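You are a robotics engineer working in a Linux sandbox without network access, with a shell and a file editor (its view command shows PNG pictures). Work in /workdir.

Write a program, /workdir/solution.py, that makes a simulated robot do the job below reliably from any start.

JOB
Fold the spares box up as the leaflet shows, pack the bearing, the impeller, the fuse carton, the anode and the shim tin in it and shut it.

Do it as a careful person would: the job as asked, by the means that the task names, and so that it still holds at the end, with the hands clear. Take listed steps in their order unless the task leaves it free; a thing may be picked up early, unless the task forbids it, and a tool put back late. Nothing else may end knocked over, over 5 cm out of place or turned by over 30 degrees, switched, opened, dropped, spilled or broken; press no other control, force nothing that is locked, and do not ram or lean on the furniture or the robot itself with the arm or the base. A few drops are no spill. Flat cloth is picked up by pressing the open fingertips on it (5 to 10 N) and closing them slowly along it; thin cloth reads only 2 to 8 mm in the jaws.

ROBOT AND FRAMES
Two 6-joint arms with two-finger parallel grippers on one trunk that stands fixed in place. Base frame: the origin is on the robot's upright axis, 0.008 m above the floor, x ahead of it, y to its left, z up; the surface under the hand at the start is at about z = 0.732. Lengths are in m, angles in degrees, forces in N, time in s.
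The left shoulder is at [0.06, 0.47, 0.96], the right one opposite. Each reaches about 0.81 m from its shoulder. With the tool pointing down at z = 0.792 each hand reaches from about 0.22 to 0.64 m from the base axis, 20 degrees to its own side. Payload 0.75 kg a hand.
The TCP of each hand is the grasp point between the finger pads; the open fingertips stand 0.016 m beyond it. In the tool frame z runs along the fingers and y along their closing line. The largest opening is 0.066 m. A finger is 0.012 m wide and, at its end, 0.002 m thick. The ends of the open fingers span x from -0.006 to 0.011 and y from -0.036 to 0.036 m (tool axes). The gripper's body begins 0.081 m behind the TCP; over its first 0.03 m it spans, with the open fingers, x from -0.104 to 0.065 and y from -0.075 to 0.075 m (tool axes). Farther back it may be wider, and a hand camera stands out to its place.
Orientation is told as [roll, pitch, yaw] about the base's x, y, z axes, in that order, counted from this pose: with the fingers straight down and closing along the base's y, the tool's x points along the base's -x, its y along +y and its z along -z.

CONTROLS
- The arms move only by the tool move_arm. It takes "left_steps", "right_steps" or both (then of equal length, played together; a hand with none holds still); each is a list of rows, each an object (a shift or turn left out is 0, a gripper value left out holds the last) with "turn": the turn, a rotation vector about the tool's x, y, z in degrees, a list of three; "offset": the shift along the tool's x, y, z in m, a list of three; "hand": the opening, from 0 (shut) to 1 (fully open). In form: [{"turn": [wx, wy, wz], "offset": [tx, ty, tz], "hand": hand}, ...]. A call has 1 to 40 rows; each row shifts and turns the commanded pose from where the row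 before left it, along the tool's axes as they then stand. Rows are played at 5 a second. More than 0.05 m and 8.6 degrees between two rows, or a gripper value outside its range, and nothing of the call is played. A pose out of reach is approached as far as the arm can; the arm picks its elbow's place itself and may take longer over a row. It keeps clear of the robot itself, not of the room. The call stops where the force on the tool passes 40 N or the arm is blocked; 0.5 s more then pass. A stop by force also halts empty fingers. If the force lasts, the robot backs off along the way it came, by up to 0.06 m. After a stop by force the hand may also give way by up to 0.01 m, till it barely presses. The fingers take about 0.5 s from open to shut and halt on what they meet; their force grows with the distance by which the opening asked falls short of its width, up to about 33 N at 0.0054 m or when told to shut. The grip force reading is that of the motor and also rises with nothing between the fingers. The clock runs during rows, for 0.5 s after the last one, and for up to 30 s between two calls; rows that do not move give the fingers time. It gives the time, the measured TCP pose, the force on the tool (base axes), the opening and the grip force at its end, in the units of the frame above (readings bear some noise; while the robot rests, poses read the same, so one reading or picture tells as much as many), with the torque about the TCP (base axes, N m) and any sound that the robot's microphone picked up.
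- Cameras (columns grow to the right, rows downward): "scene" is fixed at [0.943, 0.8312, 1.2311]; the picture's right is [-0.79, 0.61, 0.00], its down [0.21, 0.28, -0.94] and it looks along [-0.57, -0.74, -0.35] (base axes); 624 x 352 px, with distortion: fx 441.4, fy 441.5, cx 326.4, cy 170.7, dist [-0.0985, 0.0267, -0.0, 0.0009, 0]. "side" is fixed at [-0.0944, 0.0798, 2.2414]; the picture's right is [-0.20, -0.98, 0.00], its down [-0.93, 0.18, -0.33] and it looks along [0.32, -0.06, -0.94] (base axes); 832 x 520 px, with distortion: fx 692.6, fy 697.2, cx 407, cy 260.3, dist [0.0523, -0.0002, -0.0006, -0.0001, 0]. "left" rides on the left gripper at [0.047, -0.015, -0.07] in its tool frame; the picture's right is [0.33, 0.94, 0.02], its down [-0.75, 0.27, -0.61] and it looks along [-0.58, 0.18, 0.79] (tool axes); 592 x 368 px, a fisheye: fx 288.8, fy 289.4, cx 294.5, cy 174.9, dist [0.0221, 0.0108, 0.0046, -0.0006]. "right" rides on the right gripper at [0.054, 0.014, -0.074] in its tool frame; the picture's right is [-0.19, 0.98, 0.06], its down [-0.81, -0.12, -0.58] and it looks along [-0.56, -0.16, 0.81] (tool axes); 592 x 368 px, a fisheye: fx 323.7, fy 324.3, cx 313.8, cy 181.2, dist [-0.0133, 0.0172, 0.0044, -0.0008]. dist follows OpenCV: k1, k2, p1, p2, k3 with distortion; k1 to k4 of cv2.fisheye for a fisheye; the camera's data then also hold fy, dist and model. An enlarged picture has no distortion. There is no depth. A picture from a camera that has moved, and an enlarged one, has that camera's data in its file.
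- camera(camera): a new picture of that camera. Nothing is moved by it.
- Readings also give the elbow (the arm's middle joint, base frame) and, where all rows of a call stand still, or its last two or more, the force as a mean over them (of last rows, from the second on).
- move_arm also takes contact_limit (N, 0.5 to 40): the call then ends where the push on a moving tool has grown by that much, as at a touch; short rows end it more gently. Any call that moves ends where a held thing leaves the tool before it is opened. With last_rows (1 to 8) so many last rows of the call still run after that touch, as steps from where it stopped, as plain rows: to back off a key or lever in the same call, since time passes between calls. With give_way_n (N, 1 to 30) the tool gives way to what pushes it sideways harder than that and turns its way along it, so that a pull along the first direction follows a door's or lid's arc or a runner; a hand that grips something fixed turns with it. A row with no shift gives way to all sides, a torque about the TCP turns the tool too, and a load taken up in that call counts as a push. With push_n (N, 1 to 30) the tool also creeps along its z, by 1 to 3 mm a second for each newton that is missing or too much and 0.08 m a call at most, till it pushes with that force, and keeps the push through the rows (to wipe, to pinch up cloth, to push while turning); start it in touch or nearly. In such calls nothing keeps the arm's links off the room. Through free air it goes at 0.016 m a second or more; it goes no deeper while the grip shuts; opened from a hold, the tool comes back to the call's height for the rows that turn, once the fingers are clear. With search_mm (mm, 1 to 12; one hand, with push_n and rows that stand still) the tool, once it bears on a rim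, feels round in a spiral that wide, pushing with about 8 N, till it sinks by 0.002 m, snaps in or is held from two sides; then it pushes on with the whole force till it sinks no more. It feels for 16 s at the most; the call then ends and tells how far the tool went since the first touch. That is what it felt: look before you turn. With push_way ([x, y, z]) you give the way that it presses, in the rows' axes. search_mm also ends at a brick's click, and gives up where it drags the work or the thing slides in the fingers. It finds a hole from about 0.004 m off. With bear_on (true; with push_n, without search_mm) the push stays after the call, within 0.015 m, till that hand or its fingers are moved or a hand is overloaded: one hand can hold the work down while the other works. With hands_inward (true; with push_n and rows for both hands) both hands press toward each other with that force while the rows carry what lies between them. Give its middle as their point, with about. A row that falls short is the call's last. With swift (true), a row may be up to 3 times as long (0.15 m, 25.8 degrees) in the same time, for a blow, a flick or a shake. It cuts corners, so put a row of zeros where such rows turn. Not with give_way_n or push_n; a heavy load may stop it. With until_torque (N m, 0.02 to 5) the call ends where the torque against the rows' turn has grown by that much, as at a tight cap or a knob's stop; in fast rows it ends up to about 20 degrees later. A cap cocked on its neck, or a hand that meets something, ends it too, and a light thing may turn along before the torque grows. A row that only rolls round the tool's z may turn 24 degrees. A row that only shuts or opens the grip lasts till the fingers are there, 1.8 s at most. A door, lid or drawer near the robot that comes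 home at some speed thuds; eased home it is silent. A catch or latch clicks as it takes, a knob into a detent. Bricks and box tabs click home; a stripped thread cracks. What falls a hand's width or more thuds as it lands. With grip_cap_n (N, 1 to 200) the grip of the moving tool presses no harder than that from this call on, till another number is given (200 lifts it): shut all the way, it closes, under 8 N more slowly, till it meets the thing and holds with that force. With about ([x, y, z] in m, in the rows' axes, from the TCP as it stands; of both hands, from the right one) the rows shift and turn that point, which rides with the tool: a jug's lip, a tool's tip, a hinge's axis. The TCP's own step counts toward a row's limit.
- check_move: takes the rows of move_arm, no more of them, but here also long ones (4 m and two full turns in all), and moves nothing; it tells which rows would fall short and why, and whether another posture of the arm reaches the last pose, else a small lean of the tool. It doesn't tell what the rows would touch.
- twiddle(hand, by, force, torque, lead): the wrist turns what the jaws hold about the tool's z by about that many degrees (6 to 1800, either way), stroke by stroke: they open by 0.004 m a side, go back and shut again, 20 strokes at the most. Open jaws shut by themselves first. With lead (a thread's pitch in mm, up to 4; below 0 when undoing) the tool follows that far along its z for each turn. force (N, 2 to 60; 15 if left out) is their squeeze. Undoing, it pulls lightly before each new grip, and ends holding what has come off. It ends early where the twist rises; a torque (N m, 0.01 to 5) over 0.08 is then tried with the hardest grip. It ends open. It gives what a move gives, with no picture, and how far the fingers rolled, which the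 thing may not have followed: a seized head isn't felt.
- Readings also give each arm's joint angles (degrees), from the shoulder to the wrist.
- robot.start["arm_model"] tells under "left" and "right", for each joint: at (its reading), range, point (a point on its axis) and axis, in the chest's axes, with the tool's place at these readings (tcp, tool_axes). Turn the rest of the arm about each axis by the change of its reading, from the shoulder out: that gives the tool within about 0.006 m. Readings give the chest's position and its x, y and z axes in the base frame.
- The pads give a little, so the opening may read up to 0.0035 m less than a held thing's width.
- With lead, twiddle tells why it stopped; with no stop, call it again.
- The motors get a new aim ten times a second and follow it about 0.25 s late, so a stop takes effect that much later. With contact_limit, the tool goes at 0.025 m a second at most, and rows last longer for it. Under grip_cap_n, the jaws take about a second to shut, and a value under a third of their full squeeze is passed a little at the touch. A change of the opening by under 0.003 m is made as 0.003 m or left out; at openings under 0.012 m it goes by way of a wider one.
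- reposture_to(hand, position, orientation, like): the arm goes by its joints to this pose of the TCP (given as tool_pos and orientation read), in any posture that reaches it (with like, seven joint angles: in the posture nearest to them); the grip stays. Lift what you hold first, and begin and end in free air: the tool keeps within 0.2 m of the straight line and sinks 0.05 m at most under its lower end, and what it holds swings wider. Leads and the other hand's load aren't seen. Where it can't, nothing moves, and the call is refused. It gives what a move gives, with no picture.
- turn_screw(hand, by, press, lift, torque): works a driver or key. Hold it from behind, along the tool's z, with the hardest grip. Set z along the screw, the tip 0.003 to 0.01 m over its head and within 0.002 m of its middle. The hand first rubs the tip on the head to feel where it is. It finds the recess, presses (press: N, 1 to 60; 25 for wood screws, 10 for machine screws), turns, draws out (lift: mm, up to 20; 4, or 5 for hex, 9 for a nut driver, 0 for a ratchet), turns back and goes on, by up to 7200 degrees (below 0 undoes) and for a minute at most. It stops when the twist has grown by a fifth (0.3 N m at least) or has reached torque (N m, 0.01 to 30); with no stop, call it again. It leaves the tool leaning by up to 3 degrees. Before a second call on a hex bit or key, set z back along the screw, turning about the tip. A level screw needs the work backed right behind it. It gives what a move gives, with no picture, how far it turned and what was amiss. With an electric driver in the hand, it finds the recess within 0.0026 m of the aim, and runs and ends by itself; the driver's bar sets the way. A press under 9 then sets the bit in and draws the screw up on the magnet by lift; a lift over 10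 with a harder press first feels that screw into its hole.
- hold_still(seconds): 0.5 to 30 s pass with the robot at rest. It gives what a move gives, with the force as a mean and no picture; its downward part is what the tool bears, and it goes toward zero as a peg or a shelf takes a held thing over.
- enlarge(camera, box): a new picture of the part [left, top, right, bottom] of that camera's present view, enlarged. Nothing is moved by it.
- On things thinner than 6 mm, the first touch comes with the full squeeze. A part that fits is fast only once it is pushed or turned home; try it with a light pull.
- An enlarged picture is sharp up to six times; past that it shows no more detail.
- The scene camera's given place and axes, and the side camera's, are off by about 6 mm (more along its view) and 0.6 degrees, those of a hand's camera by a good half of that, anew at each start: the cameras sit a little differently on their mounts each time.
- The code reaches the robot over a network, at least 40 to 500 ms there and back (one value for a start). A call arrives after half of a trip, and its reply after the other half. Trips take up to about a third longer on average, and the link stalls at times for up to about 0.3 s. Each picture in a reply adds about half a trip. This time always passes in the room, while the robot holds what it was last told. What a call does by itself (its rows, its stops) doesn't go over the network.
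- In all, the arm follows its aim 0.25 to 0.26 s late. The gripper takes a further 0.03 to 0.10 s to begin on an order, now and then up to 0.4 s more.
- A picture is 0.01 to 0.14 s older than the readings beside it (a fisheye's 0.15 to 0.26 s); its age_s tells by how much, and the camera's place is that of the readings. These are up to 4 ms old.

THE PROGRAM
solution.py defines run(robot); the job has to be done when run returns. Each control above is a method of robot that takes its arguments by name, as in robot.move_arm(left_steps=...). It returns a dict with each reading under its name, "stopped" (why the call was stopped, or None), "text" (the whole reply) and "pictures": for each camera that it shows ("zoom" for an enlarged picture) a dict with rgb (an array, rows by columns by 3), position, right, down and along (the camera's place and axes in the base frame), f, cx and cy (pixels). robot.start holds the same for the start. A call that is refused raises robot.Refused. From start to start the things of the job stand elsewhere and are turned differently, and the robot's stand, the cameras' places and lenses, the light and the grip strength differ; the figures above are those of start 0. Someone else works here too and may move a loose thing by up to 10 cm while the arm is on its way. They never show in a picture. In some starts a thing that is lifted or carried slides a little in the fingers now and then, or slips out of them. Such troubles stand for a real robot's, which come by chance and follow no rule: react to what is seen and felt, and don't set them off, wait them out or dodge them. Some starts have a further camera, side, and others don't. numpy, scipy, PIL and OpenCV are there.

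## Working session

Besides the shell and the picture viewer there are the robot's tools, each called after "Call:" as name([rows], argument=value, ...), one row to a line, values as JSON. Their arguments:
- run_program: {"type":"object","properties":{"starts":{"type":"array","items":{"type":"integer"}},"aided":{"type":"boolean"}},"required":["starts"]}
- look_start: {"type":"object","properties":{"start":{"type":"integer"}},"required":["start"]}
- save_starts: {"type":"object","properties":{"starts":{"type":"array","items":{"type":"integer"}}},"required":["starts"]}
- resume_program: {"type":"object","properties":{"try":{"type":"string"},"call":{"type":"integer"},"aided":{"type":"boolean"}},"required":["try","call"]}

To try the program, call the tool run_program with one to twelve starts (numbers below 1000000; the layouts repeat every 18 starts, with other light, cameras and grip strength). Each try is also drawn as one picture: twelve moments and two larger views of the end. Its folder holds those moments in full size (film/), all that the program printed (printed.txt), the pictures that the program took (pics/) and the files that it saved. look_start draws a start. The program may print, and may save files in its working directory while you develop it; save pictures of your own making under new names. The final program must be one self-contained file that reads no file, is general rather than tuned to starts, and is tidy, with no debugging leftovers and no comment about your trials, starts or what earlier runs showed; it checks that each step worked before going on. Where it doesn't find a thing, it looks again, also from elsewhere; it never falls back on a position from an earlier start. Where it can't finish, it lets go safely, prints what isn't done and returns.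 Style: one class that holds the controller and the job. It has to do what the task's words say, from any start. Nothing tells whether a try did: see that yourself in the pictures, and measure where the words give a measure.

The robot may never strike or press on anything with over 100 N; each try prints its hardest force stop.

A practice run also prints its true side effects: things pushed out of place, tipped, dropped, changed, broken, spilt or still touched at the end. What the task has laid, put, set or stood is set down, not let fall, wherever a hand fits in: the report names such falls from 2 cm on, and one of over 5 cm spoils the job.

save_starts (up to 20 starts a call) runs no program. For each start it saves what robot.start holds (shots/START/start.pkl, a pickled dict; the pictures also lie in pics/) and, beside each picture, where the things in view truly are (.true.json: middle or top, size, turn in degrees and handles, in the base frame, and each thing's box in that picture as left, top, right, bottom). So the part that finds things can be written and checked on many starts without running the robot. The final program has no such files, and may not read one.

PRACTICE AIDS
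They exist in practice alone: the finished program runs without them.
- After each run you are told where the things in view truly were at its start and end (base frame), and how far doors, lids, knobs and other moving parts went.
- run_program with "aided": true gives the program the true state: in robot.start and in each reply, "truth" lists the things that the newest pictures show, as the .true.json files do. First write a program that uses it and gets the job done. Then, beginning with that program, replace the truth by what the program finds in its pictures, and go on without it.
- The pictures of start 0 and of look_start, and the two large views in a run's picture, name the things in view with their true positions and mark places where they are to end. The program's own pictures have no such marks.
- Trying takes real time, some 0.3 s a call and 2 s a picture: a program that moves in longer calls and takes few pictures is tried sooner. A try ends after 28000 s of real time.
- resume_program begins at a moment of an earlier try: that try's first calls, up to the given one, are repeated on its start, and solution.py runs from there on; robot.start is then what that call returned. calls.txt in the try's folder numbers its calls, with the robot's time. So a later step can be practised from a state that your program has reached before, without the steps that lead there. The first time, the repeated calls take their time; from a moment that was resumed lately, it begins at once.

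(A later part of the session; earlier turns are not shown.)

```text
truly, at the start (base frame, m): spares box middle [0.363, -0.234, 0.74], turned 7.0 degrees; bearing middle [0.649, -0.389, 0.748], turned 46.0 degrees; spares box inside top [0.363, -0.232, 0.741], turned 7.0 degrees; impeller middle [0.48, 0.186, 0.749], turned -111.0 degrees; fuse carton middle [0.401, 0.303, 0.748], turned 103.0 degrees; anode middle [0.519, -0.41, 0.748], turned -55.0 degrees; shim tin middle [0.447, -0.488, 0.748], turned 22.0 degrees; spares box front wall middle [0.376, -0.339, 0.74], turned to -0.0 degrees (shut 90.0, open 0.0); spares box left front ear middle [0.256, -0.355, 0.74], turned to -0.0 degrees (shut 90.0, open 0.0); spares box wall top middle [0.38, -0.367, 0.74], turned to -0.0 degrees (shut 90.0, open 0.0); spares box inner wall middle [0.383, -0.394, 0.74], turned to -0.0 degrees (shut 90.0, open 0.0); spares box left side middle [0.243, -0.249, 0.74], turned to 0.0 degrees (shut 90.0, open 0.0); spares box lid flap middle [0.326, 0.068, 0.74], turned to 0.0 degrees (shut 90.0, open 0.0); spares box lid middle [0.338, -0.028, 0.74], turned to 0.0 degrees (shut 90.0, open 0.0); spares box left lid wing middle [0.227, -0.039, 0.74], turned to 0.0 degrees (shut 90.0, open 0.0); spares box right front ear middle [0.497, -0.325, 0.74], turned to -0.0 degrees (shut 90.0, open 0.0)
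truly, at the end (base frame, m): spares box middle [0.362, -0.104, 0.74], turned -9.0 degrees; bearing middle [0.31, -0.129, 0.751], turned -153.0 degrees; spares box inside top [0.363, -0.102, 0.741], turned -9.0 degrees; impeller middle [0.323, -0.063, 0.752], turned -144.0 degrees; fuse carton middle [0.415, -0.088, 0.751], turned -70.0 degrees; anode middle [0.362, -0.107, 0.751], turned 65.0 degrees; shim tin middle [0.406, -0.153, 0.751], turned 111.0 degrees; spares box wall top middle [0.35, -0.181, 0.789], turned to 84.0 degrees (shut 90.0, open 0.0); spares box front wall middle [0.349, -0.184, 0.764], turned to 89.4 degrees (shut 90.0, open 0.0); spares box inner wall middle [0.35, -0.177, 0.765], turned to 95.1 degrees (shut 90.0, open 0.0); spares box lid flap middle [0.351, -0.173, 0.767], turned to 86.7 degrees (shut 90.0, open 0.0); spares box left front ear middle [0.283, -0.17, 0.765], turned to 89.6 degrees (shut 90.0, open 0.0); spares box right front ear middle [0.416, -0.192, 0.765], turned to 89.6 degrees (shut 90.0, open 0.0); spares box lid middle [0.363, -0.097, 0.788], turned to 92.9 degrees (shut 90.0, open 0.0); spares box left lid wing middle [0.273, -0.085, 0.769], turned to 93.5 degrees (shut 90.0, open 0.0); spares box left side middle [0.267, -0.088, 0.764], turned to 89.3 degrees (shut 90.0, open 0.0)
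truly, parts that move: spares box front wall turns from 90 (shut) to 0 (open) degrees: -0 at the start, -0.2 to 91.4 on the way, 89.4 at the end; spares box left front ear turns from 90 (shut) to 0 (open) degrees: -0 at the start, -51.8 to 172 on the way, 89.6 at the end; spares box wall top turns from 90 (shut) to 0 (open) degrees: -0 at the start, -0 to 93.2 on the way, 84 at the end; spares box inner wall turns from 90 (shut) to 0 (open) degrees: -0 at the start, -1.2 to 110.6 on the way, 95.1 at the end; spares box left side turns from 90 (shut) to 0 (open) degrees: 0 at the start, 0 to 153.1 on the way, 89.3 at the end; spares box lid flap turns from 90 (shut) to 0 (open) degrees: 0 at the start, -31.1 to 110.8 on the way, 86.7 at the end; spares box lid turns from 90 (shut) to 0 (open) degrees: 0 at the start, -2.7 to 92.9 on the way, 92.9 at the end; spares box left lid wing turns from 90 (shut) to 0 (open) degrees: 0 at the start, -0.4 to 172 on the way, 93.5 at the end
The box is packed and shut.

start 348: the program ran to its end; ended at 1944 s after 650 calls; force stops 0; side effects: none; picture: runs/115_start348/film.png
truly, at the start (base frame, m): spares box middle [0.365, -0.108, 0.738], turned 14.0 degrees; bearing middle [0.356, -0.343, 0.746], turned -179.0 degrees; spares box inside top [0.364, -0.106, 0.739], turned 14.0 degrees; impeller middle [0.464, 0.384, 0.747], turned -5.0 degrees; fuse carton middle [0.505, -0.292, 0.746], turned 50.0 degrees; anode middle [0.504, -0.368, 0.746], turned -78.0 degrees; shim tin middle [0.583, 0.241, 0.746], turned 171.0 degrees; spares box front wall middle [0.39, -0.211, 0.738], turned to -0.0 degrees (shut 90.0, open 0.0); spares box wall top middle [0.397, -0.238, 0.738], turned to -0.0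 degrees (shut 90.0, open 0.0); spares box inner wall middle [0.403, -0.265, 0.738], turned to -0.0 degrees (shut 90.0, open 0.0); spares box left front ear middle [0.273, -0.241, 0.738], turned to -0.0 degrees (shut 90.0, open 0.0); spares box lid middle [0.315, 0.093, 0.738], turned to 0.0 degrees (shut 90.0, open 0.0); spares box back wall middle [0.339, -0.005, 0.738], turned to -0.0 degrees (shut 90.0, open 0.0); spares box right lid wing middle [0.422, 0.123, 0.738], turned to 0.0 degrees (shut 90.0, open 0.0); spares box left side middle [0.247, -0.137, 0.738], turned to 0.0 degrees (shut 90.0, open 0.0); spares box right front ear middle [0.508, -0.183, 0.738], turned to -0.0 degrees (shut 90.0, open 0.0)
truly, at the end (base frame, m): spares box middle [0.392, -0.048, 0.738], turned 4.0 degrees; bearing middle [0.341, -0.086, 0.749], turned -104.0 degrees; spares box inside top [0.392, -0.046, 0.739], turned 4.0 degrees; impeller middle [0.34, -0.019, 0.75], turned -71.0 degrees; fuse carton middle [0.438, -0.07, 0.749], turned 35.0 degrees; anode middle [0.388, -0.049, 0.749], turned 35.0 degrees; shim tin middle [0.437, -0.014, 0.749], turned 136.0 degrees; spares box wall top middle [0.397, -0.126, 0.787], turned to 88.7 degrees (shut 90.0, open 0.0); spares box left front ear middle [0.33, -0.131, 0.763], turned to 89.6 degrees (shut 90.0, open 0.0); spares box front wall middle [0.397, -0.13, 0.762], turned to 89.4 degrees (shut 90.0, open 0.0); spares box inner wall middle [0.397, -0.123, 0.763], turned to 90.5 degrees (shut 90.0, open 0.0); spares box lid flap middle [0.397, -0.118, 0.766], turned to 86.9 degrees (shut 90.0, open 0.0); spares box right front ear middle [0.465, -0.122, 0.762], turned to 89.6 degrees (shut 90.0, open 0.0); spares box left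 side middle [0.296, -0.054, 0.762], turned to 89.2 degrees (shut 90.0, open 0.0); spares box left lid wing middle [0.301, -0.05, 0.767], turned to 93.4 degrees (shut 90.0, open 0.0); spares box lid middle [0.392, -0.041, 0.786], turned to 92.8 degrees (shut 90.0, open 0.0)
truly, parts that move: spares box front wall turns from 90 (shut) to 0 (open) degrees: -0 at the start, -0.1 to 91.4 on the way, 89.4 at the end; spares box wall top turns from 90 (shut) to 0 (open) degrees: -0 at the start, -0 to 97.4 on the way, 88.7 at the end; spares box inner wall turns from 90 (shut) to 0 (open) degrees: -0 at the start, -1.4 to 110.4 on the way, 90.5 at the end; spares box left front ear turns from 90 (shut) to 0 (open) degrees: -0 at the start, -5.1 to 172 on the way, 89.6 at the end; spares box lid turns from 90 (shut) to 0 (open) degrees: 0 at the start, -2.4 to 92.8 on the way, 92.8 at the end; spares box back wall turns from 90 (shut) to 0 (open) degrees: -0 at the start, -0 to 90.8 on the way, 87.5 at the end; spares box right lid wing turns from 90 (shut) to 0 (open) degrees: 0 at the start, 0 to 172 on the way, 93.2 at the end; spares box left side turns from 90 (shut) to 0 (open) degrees: 0 at the start, 0 to 137 on the way, 89.2 at the end
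The box is packed and shut.

start 349: the program ran to its end; ended at 1813 s after 578 calls; force stops 0; side effects: none; picture: runs/115_start349/film.png
truly, at the start (base frame, m): spares box middle [0.342, -0.163, 0.748], turned 1.0 degrees; bearing middle [0.292, 0.259, 0.756], turned -64.0 degrees; spares box inside top [0.342, -0.161, 0.749], turned 1.0 degrees; impeller middle [0.545, 0.281, 0.757], turned -51.0 degrees; fuse carton middle [0.301, -0.493, 0.756], turned -4.0 degrees; anode middle [0.406, -0.549, 0.756], turned -177.0 degrees; shim tin middle [0.391, -0.405, 0.756], turned 110.0 degrees; spares box back wall middle [0.339, -0.057, 0.748], turned to -0.0 degrees (shut 90.0, open 0.0); spares box lid middle [0.337, 0.044, 0.748], turned to 0.0 degrees (shut 90.0, open 0.0); spares box left back ear middle [0.218, -0.06, 0.748], turned to 0.0 degrees (shut 90.0, open 0.0); spares box left lid wing middle [0.226, 0.045, 0.748], turned to 0.0 degrees (shut 90.0, open 0.0); spares box left side middle [0.221, -0.166, 0.748], turned to 0.0 degrees (shut 90.0, open 0.0); spares box lid flap middle [0.334, 0.141, 0.748], turned to 0.0 degrees (shut 90.0, open 0.0); spares box right lid wing middle [0.448, 0.05, 0.748], turned to 0.0 degrees (shut 90.0, open 0.0); spares box right back ear middle [0.46, -0.054, 0.748], turned to 0.0 degrees (shut 90.0, open 0.0); spares box inner wall middle [0.346, -0.324, 0.748], turned to -0.0 degrees (shut 90.0, open 0.0)
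truly, at the end (base frame, m): spares box middle [0.352, -0.1, 0.748], turned -3.0 degrees; bearing middle [0.305, -0.06, 0.759], turned 16.0 degrees; spares box inside top [0.352, -0.098, 0.749], turned -3.0 degrees; impeller middle [0.349, -0.1, 0.76], turned -3.0 degrees; fuse carton middle [0.302, -0.129, 0.759], turned 147.0 degrees; anode middle [0.395, -0.134, 0.759], turned -33.0 degrees; shim tin middle [0.4, -0.069, 0.759], turned 46.0 degrees; spares box wall top middle [0.348, -0.179, 0.797], turned to 86.3 degrees (shut 90.0, open 0.0); spares box front wall middle [0.347, -0.182, 0.772], turned to 89.4 degrees (shut 90.0, open 0.0); spares box left front ear middle [0.28, -0.175, 0.772], turned to 89.6 degrees (shut 90.0, open 0.0); spares box inner wall middle [0.348, -0.175, 0.773], turned to 92.9 degrees (shut 90.0, open 0.0); spares box lid flap middle [0.348, -0.17, 0.776], turned to 86.9 degrees (shut 90.0, open 0.0); spares box right front ear middle [0.414, -0.182, 0.772], turned to 89.6 degrees (shut 90.0, open 0.0); spares box lid middle [0.352, -0.093, 0.796], turned to 92.8 degrees (shut 90.0, open 0.0); spares box left lid wing middle [0.262, -0.091, 0.777], turned to 95.3 degrees (shut 90.0, open 0.0); spares box left side middle [0.255, -0.095, 0.772], turned to 89.3 degrees (shut 90.0, open 0.0)
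truly, parts that move: spares box back wall turns from 90 (shut) to 0 (open) degrees: -0 at the start, -0.8 to 90.8 on the way, 87.5 at the end; spares box lid turns from 90 (shut) to 0 (open) degrees: 0 at the start, -1.9 to 92.8 on the way, 92.8 at the end; spares box left back ear turns from 90 (shut) to 0 (open) degrees: 0 at the start, -15.8 to 172 on the way, 89.5 at the end; spares box left lid wing turns from 90 (shut) to 0 (open) degrees: 0 at the start, 0 to 172 on the way, 95.3 at the end; spares box left side turns from 90 (shut) to 0 (open) degrees: 0 at the start, 0 to 142 on the way, 89.3 at the end; spares box lid flap turns from 90 (shut) to 0 (open) degrees: 0 at the start, -30 to 108.1 on the way, 86.9 at the end; spares box right lid wing turns from 90 (shut) to 0 (open) degrees: 0 at the start, 0 to 172 on the way, 96 at the end; spares box right back ear turns from 90 (shut) to 0 (open) degrees: 0 at the start, -10.9 to 172 on the way, 89.6 at the end
The box is packed and shut.

start 350: the program ran to its end; ended at 1977 s after 664 calls; force stops 0; side effects: none; picture: runs/115_start350/film.png
truly, at the start (base frame, m): spares box middle [0.253, -0.146, 0.737], turned -4.0 degrees; bearing middle [0.284, -0.447, 0.746], turned 117.0 degrees; spares box inside top [0.253, -0.144, 0.739], turned -4.0 degrees; impeller middle [0.387, 0.228, 0.746], turned 144.0 degrees; fuse carton middle [0.586, 0.069, 0.746], turned 133.0 degrees; anode middle [0.372, -0.484, 0.745], turned 162.0 degrees; shim tin middle [0.352, -0.605, 0.746], turned -105.0 degrees; spares box right back ear middle [0.381, -0.049, 0.737], turned to 0.0 degrees (shut 90.0, open 0.0); spares box right lid wing middle [0.379, 0.056, 0.737], turned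 to 0.0 degrees (shut 90.0, open 0.0); spares box back wall middle [0.261, -0.04, 0.737], turned to -0.0 degrees (shut 90.0, open 0.0); spares box lid middle [0.268, 0.061, 0.737], turned to 0.0 degrees (shut 90.0, open 0.0); spares box right side middle [0.374, -0.154, 0.737], turned to 0.0 degrees (shut 90.0, open 0.0); spares box lid flap middle [0.275, 0.157, 0.737], turned to 0.0 degrees (shut 90.0, open 0.0); spares box left lid wing middle [0.158, 0.072, 0.737], turned to 0.0 degrees (shut 90.0, open 0.0); spares box left back ear middle [0.14, -0.032, 0.737], turned to 0.0 degrees (shut 90.0, open 0.0); leaflet middle [0.541, -0.245, 0.868], turned -101.0 degrees
truly, at the end (base frame, m): spares box middle [0.335, 0.007, 0.737], turned -6.0 degrees; bearing middle [0.282, -0.02, 0.749], turned 149.0 degrees; spares box inside top [0.335, 0.009, 0.739], turned -6.0 degrees; impeller middle [0.289, 0.044, 0.749], turned -141.0 degrees; fuse carton middle [0.386, 0.041, 0.749], turned -111.0 degrees; anode middle [0.379, -0.036, 0.748], turned 84.0 degrees; shim tin middle [0.331, 0.003, 0.749], turned -153.0 degrees; leaflet middle [0.541, -0.245, 0.868], turned -101.0 degrees; spares box left back ear middle [0.274, 0.093, 0.762], turned to 89.4 degrees (shut 90.0, open 0.0); spares box wall top middle [0.326, -0.071, 0.786], turned to 90.1 degrees (shut 90.0, open 0.0); spares box back wall middle [0.344, 0.089, 0.762], turned to 87.5 degrees (shut 90.0, open 0.0); spares box front wall middle [0.326, -0.074, 0.762], turned to 89.4 degrees (shut 90.0, open 0.0); spares box inner wall middle [0.327, -0.067, 0.762], turned to 89.1 degrees (shut 90.0, open 0.0); spares box right front ear middle [0.394, -0.078, 0.762], turned to 89.6 degrees (shut 90.0, open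 0.0); spares box lid flap middle [0.327, -0.063, 0.763], turned to 86.1 degrees (shut 90.0, open 0.0); spares box left front ear middle [0.259, -0.064, 0.762], turned to 89.6 degrees (shut 90.0, open 0.0)
truly, parts that move: spares box right back ear turns from 90 (shut) to 0 (open) degrees: 0 at the start, -16.5 to 172 on the way, 89.4 at the end; spares box right lid wing turns from 90 (shut) to 0 (open) degrees: 0 at the start, 0 to 172 on the way, 93.6 at the end; spares box back wall turns from 90 (shut) to 0 (open) degrees: -0 at the start, -0.8 to 90.9 on the way, 87.5 at the end; spares box lid turns from 90 (shut) to 0 (open) degrees: 0 at the start, -2.5 to 93.6 on the way, 93.6 at the end; spares box right side turns from 90 (shut) to 0 (open) degrees: 0 at the start, 0 to 142.3 on the way, 89.4 at the end; spares box lid flap turns from 90 (shut) to 0 (open) degrees: 0 at the start, -18.1 to 112.9 on the way, 86.1 at the end; spares box left lid wing turns from 90 (shut) to 0 (open) degrees: 0 at the start, 0 to 172 on the way, 93.4 at the end; spares box left back ear turns from 90 (shut) to 0 (open) degrees: 0 at the start, -28 to 172 on the way, 89.4 at the end
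The box is packed and shut.

start 351: the program ran to its end; ended at 2198 s after 727 calls; force stops 4, the hardest at 40 N; side effects: none; picture: runs/115_start351/film.png
truly, at the start (base frame, m): spares box middle [0.381, -0.103, 0.751], turned 21.0 degrees; bearing middle [0.384, -0.399, 0.76], turned 77.0 degrees; spares box inside top [0.38, -0.101, 0.753], turned 21.0 degrees; impeller middle [0.495, -0.364, 0.76], turned 123.0 degrees; fuse carton middle [0.675, -0.428, 0.76], turned -122.0 degrees; anode middle [0.54, 0.221, 0.759], turned 127.0 degrees; shim tin middle [0.339, 0.292, 0.76], turned -120.0 degrees; spares box back wall middle [0.343, -0.003, 0.751], turned to -0.0 degrees (shut 90.0, open 0.0); spares box lid middle [0.308, 0.091, 0.751], turned to 0.0 degrees (shut 90.0, open 0.0); spares box right back ear middle [0.457, 0.039, 0.751], turned to 0.0 degrees (shut 90.0, open 0.0); spares box right lid wing middle [0.411, 0.133, 0.751], turned to 0.0 degrees (shut 90.0, open 0.0); spares box left back ear middle [0.23, -0.046, 0.751], turned to 0.0 degrees (shut 90.0, open 0.0); spares box left lid wing middle [0.203, 0.055, 0.751], turned to 0.0 degrees (shut 90.0, open 0.0); spares box right side middle [0.494, -0.06, 0.751], turned to 0.0 degrees (shut 90.0, open 0.0); spares box lid flap middle [0.274, 0.182, 0.751], turned to 0.0 degrees (shut 90.0, open 0.0); spares box left side middle [0.267, -0.145, 0.751], turned to 0.0 degrees (shut 90.0, open 0.0)
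truly, at the end (base frame, m): spares box middle [0.429, -0.101, 0.751], turned -1.0 degrees; bearing middle [0.375, -0.133, 0.763], turned 138.0 degrees; spares box inside top [0.429, -0.1, 0.753], turned -1.0 degrees; impeller middle [0.379, -0.065, 0.763], turned 45.0 degrees; fuse carton middle [0.473, -0.13, 0.763], turned -108.0 degrees; anode middle [0.481, -0.069, 0.762], turned 103.0 degrees; shim tin middle [0.428, -0.103, 0.763], turned 103.0 degrees; spares box wall top middle [0.427, -0.18, 0.8], turned to 89.9 degrees (shut 90.0, open 0.0); spares box left front ear middle [0.359, -0.178, 0.776], turned to 89.6 degrees (shut 90.0, open 0.0); spares box front wall middle [0.427, -0.183, 0.776], turned to 89.4 degrees (shut 90.0, open 0.0); spares box inner wall middle [0.427, -0.176, 0.776], turned to 89.3 degrees (shut 90.0, open 0.0); spares box lid flap middle [0.43, -0.049, 0.947], turned to 49.3 degrees (shut 90.0, open 0.0); spares box right front ear middle [0.494, -0.181, 0.776], turned to 89.6 degrees (shut 90.0, open 0.0); spares box left side middle [0.332, -0.099, 0.776], turned to 89.3 degrees (shut 90.0, open 0.0); spares box left lid wing middle [0.338, -0.028, 0.863], turned to 88.6 degrees (shut 90.0, open 0.0); spares box lid middle [0.431, -0.011, 0.865], turned to 51.4 degrees (shut 90.0, open 0.0)
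truly, parts that move: spares box back wall turns from 90 (shut) to 0 (open) degrees: -0 at the start, -0 to 90.8 on the way, 67.8 at the end; spares box lid turns from 90 (shut) to 0 (open) degrees: 0 at the start, -1.8 to 87 on the way, 51.4 at the end; spares box right back ear turns from 90 (shut) to 0 (open) degrees: 0 at the start, -7.8 to 172 on the way, 109 at the end; spares box right lid wing turns from 90 (shut) to 0 (open) degrees: 0 at the start, 0 to 172 on the way, 89.6 at the end; spares box left back ear turns from 90 (shut) to 0 (open) degrees: 0 at the start, -32.6 to 172 on the way, 108.9 at the end; spares box left lid wing turns from 90 (shut) to 0 (open) degrees: 0 at the start, 0 to 172 on the way, 88.6 at the end; spares box right side turns from 90 (shut) to 0 (open) degrees: 0 at the start, 0 to 138.4 on the way, 89.5 at the end; spares box lid flap turns from 90 (shut) to 0 (open) degrees: 0 at the start, -40.6 to 107.8 on the way, 49.3 at the end
A try to shut the lid failed: the flap has not gone in
A try to shut the lid failed: stopped in row 3 (left hand): the force on the tool passed its limit at 40 N (the readings are from after the stop); the commanded pose is now the measured one
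A try to shut the lid failed: stopped in row 3 (left hand): the force on the tool passed its limit at 40 N (the readings are from after the stop); the commanded pose is now the measured one
A try to shut the lid failed: stopped in row 3 (left hand): the force on the tool passed its limit at 40 N (the readings are from after the stop); the commanded pose is now the measured one
A try to shut the lid failed: stopped in row 3 (left hand): the force on the tool passed its limit at 40 N (the readings are from after the stop); the commanded pose is now the measured one
Not done: shut the lid

start 352: the program ran to its end; ended at 1859 s after 629 calls; force stops 0; side effects: none; picture: runs/115_start352/film.png
truly, at the start (base frame, m): spares box middle [0.302, -0.155, 0.742], turned 4.0 degrees; bearing middle [0.495, -0.4, 0.751], turned 20.0 degrees; spares box inside top [0.302, -0.153, 0.743], turned 4.0 degrees; impeller middle [0.422, 0.303, 0.751], turned -161.0 degrees; fuse carton middle [0.36, -0.386, 0.75], turned -127.0 degrees; anode middle [0.257, -0.447, 0.75], turned -30.0 degrees; shim tin middle [0.408, 0.204, 0.751], turned 11.0 degrees; spares box lid middle [0.286, 0.052, 0.742], turned to 0.0 degrees (shut 90.0, open 0.0); spares box back wall middle [0.294, -0.049, 0.742], turned to -0.0 degrees (shut 90.0, open 0.0); spares box right lid wing middle [0.396, 0.064, 0.742], turned to 0.0 degrees (shut 90.0, open 0.0); spares box left lid wing middle [0.175, 0.047, 0.742], turned to 0.0 degrees (shut 90.0, open 0.0); spares box lid flap middle [0.279, 0.148, 0.742], turned to 0.0 degrees (shut 90.0, open 0.0); spares box right back ear middle [0.414, -0.04, 0.742], turned to 0.0 degrees (shut 90.0, open 0.0); spares box left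 back ear middle [0.173, -0.058, 0.742], turned to 0.0 degrees (shut 90.0, open 0.0); spares box inner wall middle [0.314, -0.316, 0.742], turned to -0.0 degrees (shut 90.0, open 0.0); spares box wall top middle [0.312, -0.288, 0.742], turned to -0.0 degrees (shut 90.0, open 0.0)
truly, at the end (base frame, m): spares box middle [0.368, -0.107, 0.742], turned 1.0 degrees; bearing middle [0.321, -0.143, 0.754], turned 112.0 degrees; spares box inside top [0.368, -0.105, 0.743], turned 1.0 degrees; impeller middle [0.325, -0.073, 0.754], turned 106.0 degrees; fuse carton middle [0.415, -0.136, 0.753], turned -147.0 degrees; anode middle [0.366, -0.11, 0.753], turned -150.0 degrees; shim tin middle [0.419, -0.078, 0.754], turned 89.0 degrees; spares box wall top middle [0.369, -0.185, 0.791], turned to 89.9 degrees (shut 90.0, open 0.0); spares box left front ear middle [0.301, -0.186, 0.767], turned to 89.6 degrees (shut 90.0, open 0.0); spares box front wall middle [0.369, -0.189, 0.767], turned to 89.4 degrees (shut 90.0, open 0.0); spares box inner wall middle [0.369, -0.181, 0.767], turned to 89.3 degrees (shut 90.0, open 0.0); spares box lid flap middle [0.369, -0.177, 0.769], turned to 86.6 degrees (shut 90.0, open 0.0); spares box right front ear middle [0.436, -0.184, 0.767], turned to 89.6 degrees (shut 90.0, open 0.0); spares box lid middle [0.368, -0.1, 0.79], turned to 93.1 degrees (shut 90.0, open 0.0); spares box left lid wing middle [0.279, -0.104, 0.772], turned to 100.7 degrees (shut 90.0, open 0.0); spares box left side middle [0.271, -0.108, 0.767], turned to 89.3 degrees (shut 90.0, open 0.0)
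truly, parts that move: spares box lid turns from 90 (shut) to 0 (open) degrees: 0 at the start, -1.9 to 93.1 on the way, 93.1 at the end; spares box back wall turns from 90 (shut) to 0 (open) degrees: -0 at the start, -0.1 to 90.9 on the way, 87.5 at the end; spares box right lid wing turns from 90 (shut) to 0 (open) degrees: 0 at the start, -0.1 to 172 on the way, 94.8 at the end; spares box left lid wing turns from 90 (shut) to 0 (open) degrees: 0 at the start, 0 to 172 on the way, 100.7 at the end; spares box lid flap turns from 90 (shut) to 0 (open) degrees: 0 at the start, -40.7 to 107.5 on the way, 86.6 at the end; spares box right back ear turns from 90 (shut) to 0 (open) degrees: 0 at the start, -16.8 to 172 on the way, 89.5 at the end; spares box left back ear turns from 90 (shut) to 0 (open) degrees: 0 at the start, -39.8 to 172 on the way, 89.5 at the end; spares box inner wall turns from 90 (shut) to 0 (open) degrees: -0 at the start, -0.7 to 110.8 on the way, 89.3 at the end
The box is packed and shut.

start 353: the program ran to its end; ended at 2008 s after 701 calls; force stops 0; side effects: none; picture: runs/115_start353/film.png
truly, at the start (base frame, m): spares box middle [0.341, -0.138, 0.744], turned 10.0 degrees; bearing middle [0.654, -0.41, 0.753], turned 45.0 degrees; spares box inside top [0.341, -0.137, 0.746], turned 10.0 degrees; impeller middle [0.564, 0.27, 0.753], turned 116.0 degrees; fuse carton middle [0.423, -0.412, 0.753], turned 103.0 degrees; anode middle [0.417, 0.25, 0.752], turned -15.0 degrees; shim tin middle [0.582, -0.545, 0.753], turned 35.0 degrees; spares box inner wall middle [0.37, -0.297, 0.744], turned to -0.0 degrees (shut 90.0, open 0.0); spares box wall top middle [0.365, -0.27, 0.744], turned to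 -0.0 degrees (shut 90.0, open 0.0); spares box front wall middle [0.36, -0.243, 0.744], turned to -0.0 degrees (shut 90.0, open 0.0); spares box right front ear middle [0.48, -0.222, 0.744], turned to -0.0 degrees (shut 90.0, open 0.0); spares box back wall middle [0.322, -0.034, 0.744], turned to -0.0 degrees (shut 90.0, open 0.0); spares box lid middle [0.304, 0.066, 0.744], turned to 0.0 degrees (shut 90.0, open 0.0); spares box left front ear middle [0.241, -0.266, 0.744], turned to -0.0 degrees (shut 90.0, open 0.0); spares box left back ear middle [0.203, -0.056, 0.744], turned to 0.0 degrees (shut 90.0, open 0.0); spares box left lid wing middle [0.195, 0.049, 0.744], turned to 0.0 degrees (shut 90.0, open 0.0)
truly, at the end (base frame, m): spares box middle [0.377, -0.099, 0.744], turned 1.0 degrees; bearing middle [0.33, -0.133, 0.756], turned -138.0 degrees; spares box inside top [0.377, -0.097, 0.746], turned 1.0 degrees; impeller middle [0.331, -0.067, 0.756], turned 51.0 degrees; fuse carton middle [0.427, -0.126, 0.756], turned -103.0 degrees; anode middle [0.425, -0.068, 0.755], turned -89.0 degrees; shim tin middle [0.374, -0.097, 0.756], turned -15.0 degrees; spares box wall top middle [0.379, -0.177, 0.794], turned to 86.4 degrees (shut 90.0, open 0.0); spares box left front ear middle [0.311, -0.179, 0.769], turned to 89.6 degrees (shut 90.0, open 0.0); spares box front wall middle [0.379, -0.18, 0.769], turned to 89.4 degrees (shut 90.0, open 0.0); spares box inner wall middle [0.379, -0.173, 0.77], turned to 92.7 degrees (shut 90.0, open 0.0); spares box lid flap middle [0.379, -0.169, 0.772], turned to 86.7 degrees (shut 90.0, open 0.0); spares box right front ear middle [0.446, -0.175, 0.769], turned to 89.6 degrees (shut 90.0, open 0.0); spares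 box left lid wing middle [0.286, -0.097, 0.774], turned to 93.9 degrees (shut 90.0, open 0.0); spares box left side middle [0.28, -0.101, 0.769], turned to 89.3 degrees (shut 90.0, open 0.0); spares box lid middle [0.377, -0.092, 0.793], turned to 92.9 degrees (shut 90.0, open 0.0)
truly, parts that move: spares box inner wall turns from 90 (shut) to 0 (open) degrees: -0 at the start, -1.1 to 110.5 on the way, 92.7 at the end; spares box wall top turns from 90 (shut) to 0 (open) degrees: -0 at the start, -0 to 97.2 on the way, 86.4 at the end; spares box front wall turns from 90 (shut) to 0 (open) degrees: -0 at the start, -0.1 to 91.4 on the way, 89.4 at the end; spares box right front ear turns from 90 (shut) to 0 (open) degrees: -0 at the start, -11 to 172 on the way, 89.6 at the end; spares box back wall turns from 90 (shut) to 0 (open) degrees: -0 at the start, -0.4 to 90.9 on the way, 87.5 at the end; spares box lid turns from 90 (shut) to 0 (open) degrees: 0 at the start, -2.3 to 92.9 on the way, 92.9 at the end; spares box left front ear turns from 90 (shut) to 0 (open) degrees: -0 at the start, -48.6 to 172 on the way, 89.6 at the end; spares box left back ear turns from 90 (shut) to 0 (open) degrees: 0 at the start, -48.6 to 172 on the way, 89.5 at the end
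The box is packed and shut.

start 354: the program ran to its end; ended at 1773 s after 644 calls; force stops 0; side effects: none; picture: runs/115_start354/film.png
truly, at the start (base frame, m): spares box middle [0.375, -0.067, 0.746], turned 35.0 degrees; bearing middle [0.269, 0.279, 0.755], turned 174.0 degrees; spares box inside top [0.374, -0.065, 0.748], turned 35.0 degrees; impeller middle [0.691, -0.23, 0.755], turned -138.0 degrees; fuse carton middle [0.577, -0.217, 0.755], turned 177.0 degrees; anode middle [0.439, 0.371, 0.754], turned -158.0 degrees; shim tin middle [0.531, -0.34, 0.755], turned -15.0 degrees; spares box right lid wing middle [0.344, 0.169, 0.746], turned to 0.0 degrees (shut 90.0, open 0.0); spares box right back ear middle [0.413, 0.089, 0.746], turned to 0.0 degrees (shut 90.0, open 0.0); spares box lid middle [0.255, 0.103, 0.746], turned to 0.0 degrees (shut 90.0, open 0.0); spares box back wall middle [0.314, 0.02, 0.746], turned to -0.0 degrees (shut 90.0, open 0.0); spares box lid flap middle [0.2, 0.182, 0.746], turned to 0.0 degrees (shut 90.0, open 0.0); spares box right side middle [0.474, 0.003, 0.746], turned to 0.0 degrees (shut 90.0, open 0.0); spares box left lid wing middle [0.163, 0.042, 0.746], turned to 0.0 degrees (shut 90.0, open 0.0); spares box left back ear middle [0.215, -0.05, 0.746], turned to 0.0 degrees (shut 90.0, open 0.0); leaflet middle [0.646, 0.074, 0.878], turned -55.0 degrees
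truly, at the end (base frame, m): spares box middle [0.403, -0.1, 0.746], turned 5.0 degrees; bearing middle [0.355, -0.069, 0.758], turned -72.0 degrees; spares box inside top [0.403, -0.098, 0.748], turned 5.0 degrees; impeller middle [0.355, -0.133, 0.758], turned 95.0 degrees; fuse carton middle [0.453, -0.12, 0.758], turned 35.0 degrees; anode middle [0.442, -0.067, 0.757], turned 110.0 degrees; shim tin middle [0.401, -0.096, 0.758], turned 0.0 degrees; spares box left front ear middle [0.342, -0.183, 0.771], turned to 89.6 degrees (shut 90.0, open 0.0); spares box wall top middle [0.41, -0.178, 0.796], turned to 89.3 degrees (shut 90.0, open 0.0); spares box front wall middle [0.41, -0.181, 0.771], turned to 89.4 degrees (shut 90.0, open 0.0); spares box inner wall middle [0.409, -0.174, 0.771], turned to 89.8 degrees (shut 90.0, open 0.0); spares box lid flap middle [0.409, -0.17, 0.775], turned to 86.8 degrees (shut 90.0, open 0.0); spares box right front ear middle [0.476, -0.172, 0.771], turned to 89.6 degrees (shut 90.0, open 0.0); spares box left side middle [0.307, -0.108, 0.771], turned to 89.3 degrees (shut 90.0, open 0.0); spares box left lid wing middle [0.312, -0.103, 0.776], turned to 92.2 degrees (shut 90.0, open 0.0); spares box lid middle [0.402, -0.093, 0.795], turned to 92.8 degrees (shut 90.0, open 0.0)
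truly, parts that move: spares box right lid wing turns from 90 (shut) to 0 (open) degrees: 0 at the start, 0 to 172 on the way, 91.4 at the end; spares box right back ear turns from 90 (shut) to 0 (open) degrees: 0 at the start, -14.4 to 172 on the way, 89.8 at the end; spares box lid turns from 90 (shut) to 0 (open) degrees: 0 at the start, -2.1 to 92.8 on the way, 92.8 at the end; spares box back wall turns from 90 (shut) to 0 (open) degrees: -0 at the start, -0.2 to 90.9 on the way, 87.5 at the end; spares box lid flap turns from 90 (shut) to 0 (open) degrees: 0 at the start, -30.4 to 102.9 on the way, 86.8 at the end; spares box right side turns from 90 (shut) to 0 (open) degrees: 0 at the start, 0 to 141.5 on the way, 90.2 at the end; spares box left lid wing turns from 90 (shut) to 0 (open) degrees: 0 at the start, 0 to 172 on the way, 92.2 at the end; spares box left back ear turns from 90 (shut) to 0 (open) degrees: 0 at the start, -22.4 to 172 on the way, 89.4 at the end
The box is packed and shut.

start 355: the program ran to its end; ended at 1795 s after 633 calls; force stops 0; side effects: none; picture: runs/115_start355/film.png
truly, at the start (base frame, m): spares box middle [0.288, -0.188, 0.746], turned -4.0 degrees; bearing middle [0.438, -0.439, 0.755], turned -27.0 degrees; spares box inside top [0.288, -0.187, 0.747], turned -4.0 degrees; impeller middle [0.558, 0.221, 0.755], turned -86.0 degrees; fuse carton middle [0.31, -0.537, 0.754], turned -35.0 degrees; anode middle [0.601, -0.473, 0.754], turned -44.0 degrees; shim tin middle [0.453, 0.213, 0.754], turned 143.0 degrees; spares box lid middle [0.301, 0.019, 0.746], turned to 0.0 degrees (shut 90.0, open 0.0); spares box back wall middle [0.294, -0.082, 0.746], turned to -0.0 degrees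 (shut 90.0, open 0.0); spares box left lid wing middle [0.191, 0.029, 0.746], turned to 0.0 degrees (shut 90.0, open 0.0); spares box lid flap middle [0.307, 0.115, 0.746], turned to 0.0 degrees (shut 90.0, open 0.0); spares box right lid wing middle [0.412, 0.014, 0.746], turned to 0.0 degrees (shut 90.0, open 0.0); spares box left back ear middle [0.174, -0.075, 0.746], turned to 0.0 degrees (shut 90.0, open 0.0); spares box right back ear middle [0.415, -0.091, 0.746], turned to 0.0 degrees (shut 90.0, open 0.0); spares box left side middle [0.167, -0.18, 0.746], turned to 0.0 degrees (shut 90.0, open 0.0); spares box right side middle [0.408, -0.196, 0.746], turned to 0.0 degrees (shut 90.0, open 0.0)
truly, at the end (base frame, m): spares box middle [0.373, -0.021, 0.746], turned -4.0 degrees; bearing middle [0.323, -0.051, 0.758], turned 40.0 degrees; spares box inside top [0.373, -0.019, 0.747], turned -4.0 degrees; impeller middle [0.324, 0.014, 0.758], turned -140.0 degrees; fuse carton middle [0.419, -0.053, 0.757], turned 71.0 degrees; anode middle [0.372, -0.025, 0.757], turned -94.0 degrees; shim tin middle [0.427, 0.015, 0.757], turned -140.0 degrees; spares box wall top middle [0.368, -0.099, 0.795], turned to 88.0 degrees (shut 90.0, open 0.0); spares box front wall middle [0.368, -0.102, 0.771], turned to 89.4 degrees (shut 90.0, open 0.0); spares box left front ear middle [0.301, -0.095, 0.771], turned to 89.6 degrees (shut 90.0, open 0.0); spares box inner wall middle [0.368, -0.095, 0.771], turned to 91.2 degrees (shut 90.0, open 0.0); spares box lid flap middle [0.369, -0.091, 0.774], turned to 86.9 degrees (shut 90.0, open 0.0); spares box right front ear middle [0.436, -0.103, 0.771], turned to 89.6 degrees (shut 90.0, open 0.0); spares box left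 back ear middle [0.309, 0.062, 0.771], turned to 89.5 degrees (shut 90.0, open 0.0); spares box back wall middle [0.378, 0.062, 0.771], turned to 87.4 degrees (shut 90.0, open 0.0); leaflet middle [0.597, -0.153, 0.877], turned -92.0 degrees
truly, parts that move: spares box lid turns from 90 (shut) to 0 (open) degrees: 0 at the start, -3.7 to 92.7 on the way, 92.7 at the end; spares box back wall turns from 90 (shut) to 0 (open) degrees: -0 at the start, -0.3 to 90.8 on the way, 87.4 at the end; spares box left lid wing turns from 90 (shut) to 0 (open) degrees: 0 at the start, -0.1 to 172 on the way, 92.7 at the end; spares box lid flap turns from 90 (shut) to 0 (open) degrees: 0 at the start, -18.4 to 110.3 on the way, 86.9 at the end; spares box right lid wing turns from 90 (shut) to 0 (open) degrees: 0 at the start, 0 to 172 on the way, 93.5 at the end; spares box left back ear turns from 90 (shut) to 0 (open) degrees: 0 at the start, -27.6 to 172 on the way, 89.5 at the end; spares box right back ear turns from 90 (shut) to 0 (open) degrees: 0 at the start, -12.9 to 172 on the way, 89.5 at the end; spares box left side turns from 90 (shut) to 0 (open) degrees: 0 at the start, 0 to 146.4 on the way, 89.2 at the end
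The box is packed and shut.
```

```bash
cd /workdir; cp -r runs/115_start351 keep/; python3 - <<'E'
import glob,os
d=f'runs/115_start351'
L=[l.split() for l in open(d+'/calls.txt')]
fs=sorted((f for f in glob.glob(d+'/pics/*.png') if not os.path.basename(f).startswith('000')),key=lambda f:int(os.path.basename(f).split('_')[0]))
out=[];i=0;t0=0
for l in L:
    t=float(l[1])
    if l[-1]=='camera': out.append(f"[{l[0]}{fs[i].split('_')[-1][0].upper() if i<len(fs) else '?'}]"); i+=1
    else: out.append(f"{l[-1][0]}{t-t0:.0f}")
    t0=t
print(' '.join(out[540:]))
E
cat dev/pc; grep -n "LID_PUSH" -B2 -A42 src/a_strokes.py | sed -n 1,75p; grep -n "AJAR\|^SHUT" src/a_*.py
```

```text
m2 m1 m1 m2 m4 [546R] m8 m5 [549R] m6 [551R] m6 m2 m8 m2 m8 m2 m2 m8 m1 [561R] m7 [563R] m5 [565R] m7 m5 m1 m5 m3 m2 m4 [573R] m6 [575R] m4 [577R] m16 [579L] m5 [581L] m6 [583L] m30 m2 m1 m1 m2 m3 [590R] m8 m5 [593R] m5 [595R] m15 m2 m5 m8 m1 m1 r2 m8 m3 [605L] m5 [607L] m5 [609L] r29 m8 m1 m2 m1 m6 m4 m2 m2 m5 [620R] m8 m2 [623R] m4 [625R] m8 m2 m1 m1 m2 m3 [632R] m6 [634R] m4 [636R] m6 m2 m6 m8 m1 m1 r2 m8 m3 [646L] m6 [648L] m6 [650L] r25 m8 m1 m2 m1 m6 m4 m2 m2 m4 [661R] m6 [663R] m4 [665R] m8 m2 m1 m2 m3 [671R] m7 [673R] m4 [675R] m6 m2 m6 m8 m2 m1 r2 m8 m1 [685L] m6 [687L] m4 [689L] r12 m8 m1 m2 m1 m5 m4 m2 m2 m5 [700R] m7 [702R] m4 [704R] m7 m2 m1 m1 m2 m3 [711R] m8 m2 [714R] m5 [716R] r2 m5 m2 m6 m8 m1 m1 r1 m7 r1 m7
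#!/usr/bin/env python3
"""pc RUNDIR call... : montage of the pictures taken at these calls"""
import cv2,numpy as np,glob,sys,os
d=glob.glob('/workdir/runs/'+sys.argv[1])[0]
calls=[int(l.split()[0]) for l in open(d+'/calls.txt') if l.split()[-1] in('camera','enlarge')]
fs=sorted((f for f in glob.glob(d+'/pics/*.png') if not os.path.basename(f).startswith('000')),key=lambda f:int(os.path.basename(f).split('_')[0]))
print(len(calls),len(fs))
m=dict(zip(calls,fs)); ims=[cv2.resize(cv2.imread(m[int(c)]),(592,368)) for c in sys.argv[2:]]; print([os.path.basename(m[int(c)]) for c in sys.argv[2:]])
ims+=[ims[0]*0]*(len(ims)%2)
cv2.imwrite('/tmp/m.png',np.vstack([np.hstack(ims[k:k+2]) for k in range(0,len(ims),2)]))
171-
172-# Angles of back wall and lid, how far from its crease the upper finger pushes the lid, and the hand's lean.
173:LID_PUSH = np.array([(14, 0, 260, 72), (15, 0, 200, 72), (17, 0, 140, 72), (30, 0, 135, 76), (50, 2, 115, 70),
174-                     (70, 4, 90, 62), (90, 6, 62, 55), (92, 25, 57, 53), (92, 45, 55, 50), (92, 62, 56, 37)])
175-
176-
177-def lid_push():
178-    """The upper finger raises the lid and tips it over the box; the lower one ends behind the back wall."""
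179:    back, lid, lever, lean = LID_PUSH.T
180-    tips = (lid_frame(back, lid) @ at(0, 130.9 + lever, -3))[:, :3, 3].T
181-    opening = np.interp(back, [30, 70], [0, JAWS])
182-    return variants(lambda x, heading: at(x) @ tool(*tips, 0, lean, heading, -opening / 2 * cos(heading)),
183-                    (0, 30, -30), (0, 180))
184-
185-
186-# Slope of the lid, angle of the flap, the lower finger's place on it, and an allowance for the arm's give.
187-FLAP_TUCK = np.array([(44, 45, 29, 0), (32, 48, 29, 0), (22, 53, 29, 0), (22, 65, 29, 2), (22, 80, 29, 5), (21, 95, 29, 9),
188-                      (19, 104, 29, 12), (15, 104, 29, 12), (10.5, 102, 29, 12), (10, 65, 29, 4), (8, 30, 40, 0),
189-                      (4, 5, 40, 0), (0, -8, 40, 0)])
190-
191-
192-def flap_tuck():
193-    """With a fingertip on either side of the flap's crease, the jaws bend it in and take it down behind the front wall.
194-
195-    The openings are given as well.
196-    """
197-    slope, angle, lever, give = FLAP_TUCK.T
198-    crease = at(0, give) @ lid_frame(88, 92 - slope) @ at(0, 283.8)
199-    upper, lower = (crease @ at(0, -20, -1.5))[:, :3, 3], (crease @ rx(angle) @ at(0, lever, -1.5))[:, :3, 3]
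200-    openings, lean = norm(upper - lower), -atan2(*(upper - lower).T[:0:-1])
201-    return variants(lambda heading: tool(*upper.T, 0, lean, heading, openings / 2 * cos(heading)), (0, 180)), openings
202-
203-
204-def stages():
205-    """For each panel in turn, the strokes that fold it: each as the jaws' opening and the variants for either hand."""
206-    needs, lid = {}, lid_frame(30, 2)
207-    for g, name in SIDES.items():
208-        needs[name + " side"] = [(JAWS, dict.fromkeys(HANDS, straddle(name + " side"))),
209-                                 (JAWS, {hand: side_sweep(g, end) for hand, end in ENDS.items()}),
210-                                 *[(JAWS, {hand: side_pin(g, end)}) for hand, end in ENDS.items()]]
211-    needs["near side"].append((JAWS, dict.fromkeys(HANDS, side_grip((20, -20, 35, -35), (45, 0)))))
212-    for hand, ear in ((RIGHT, " front ear"), (LEFT, " back ear")):
213-        pin = JAWS, {OTHER[hand]: PINS[OTHER[hand]]}
214-        for g, name in SIDES.items():
215-            needs[name + ear] = [(JAWS, {hand: ear_sweep(g, ENDS[hand])}), (45, {hand: ear_pinch(g, ENDS[hand])}), pin]
216-        if hand == RIGHT:
217-            needs["front wall"] = [(JAWS, {RIGHT: straddle("wall top")}), (40, {RIGHT: wall_lift()}), pin]
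218-            needs["inner wall"] = [(JAWS, {RIGHT: roll_over()}), (JAWS, {LEFT: side_grip()})]
219-    needs["back wall"] = [(30, {LEFT: lid_lift()}), (30, {RIGHT: wall_grip()})]
220-    for g, name in SIDES.items():
221-        needs[name + " wing"] = [(20, {LEFT: wing_lift(g, lid)}), (30, {LEFT: wing_pinch(g, lid)}), (JAWS, {RIGHT: BACK_PIN})]
src/a_head.py:230:AJAR = {"back wall": 56, "lid": 30}  # where a lid that was brought over springs back to
src/a_head.py:231:SHUT = {"lid": 91, "back wall": 88, "flap": 88}
```

View /workdir/runs/115_start351/film.png

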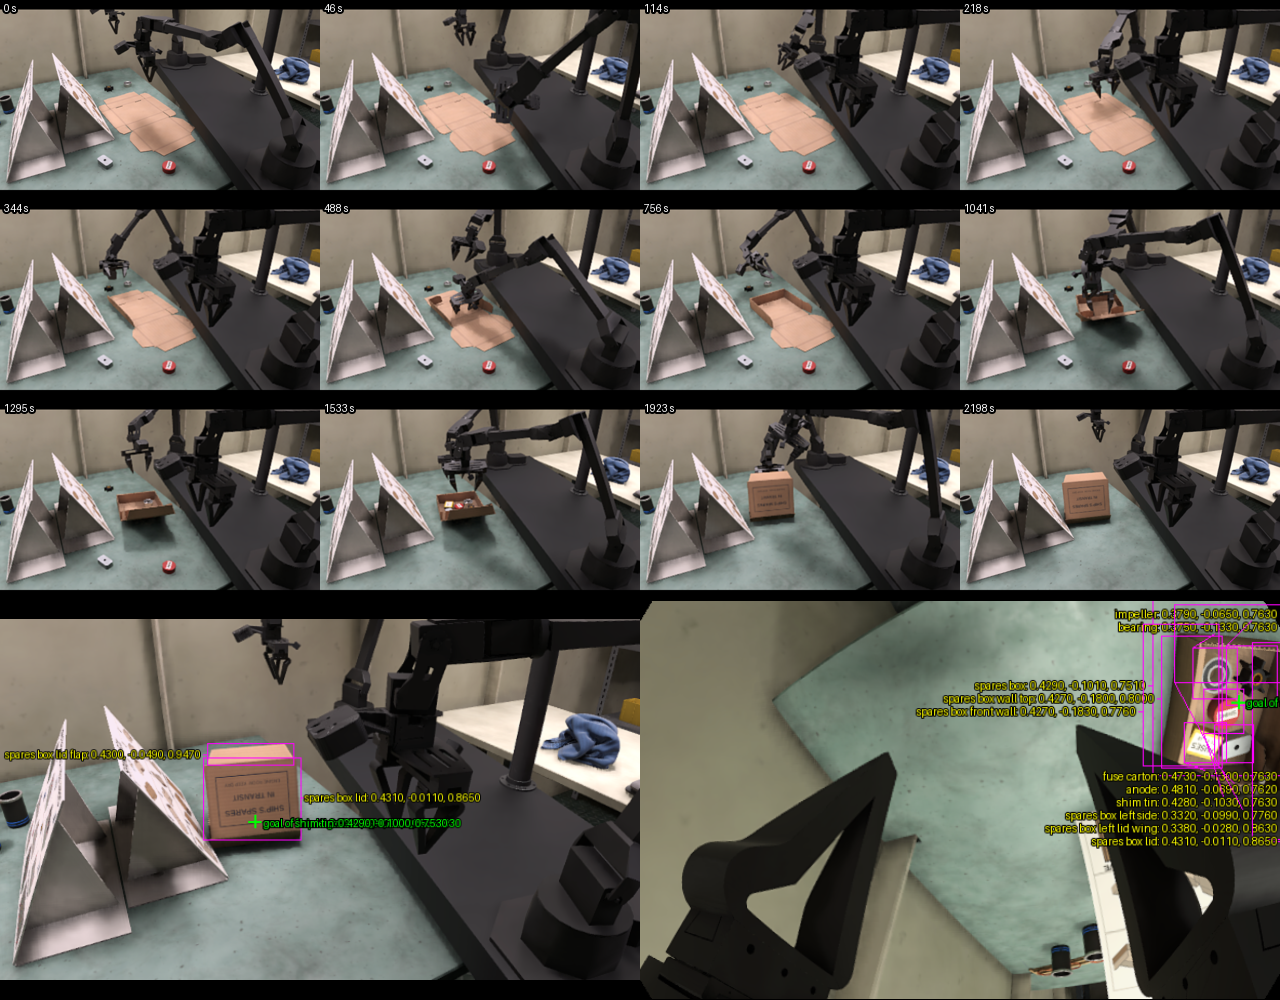

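```bash
cd /workdir && dev/pc 115_start351 546 551 561 565 573 577
```

```text
159 159
['601_right.png', '606_right.png', '616_right.png', '620_right.png', '629_right.png', '633_right.png']
```

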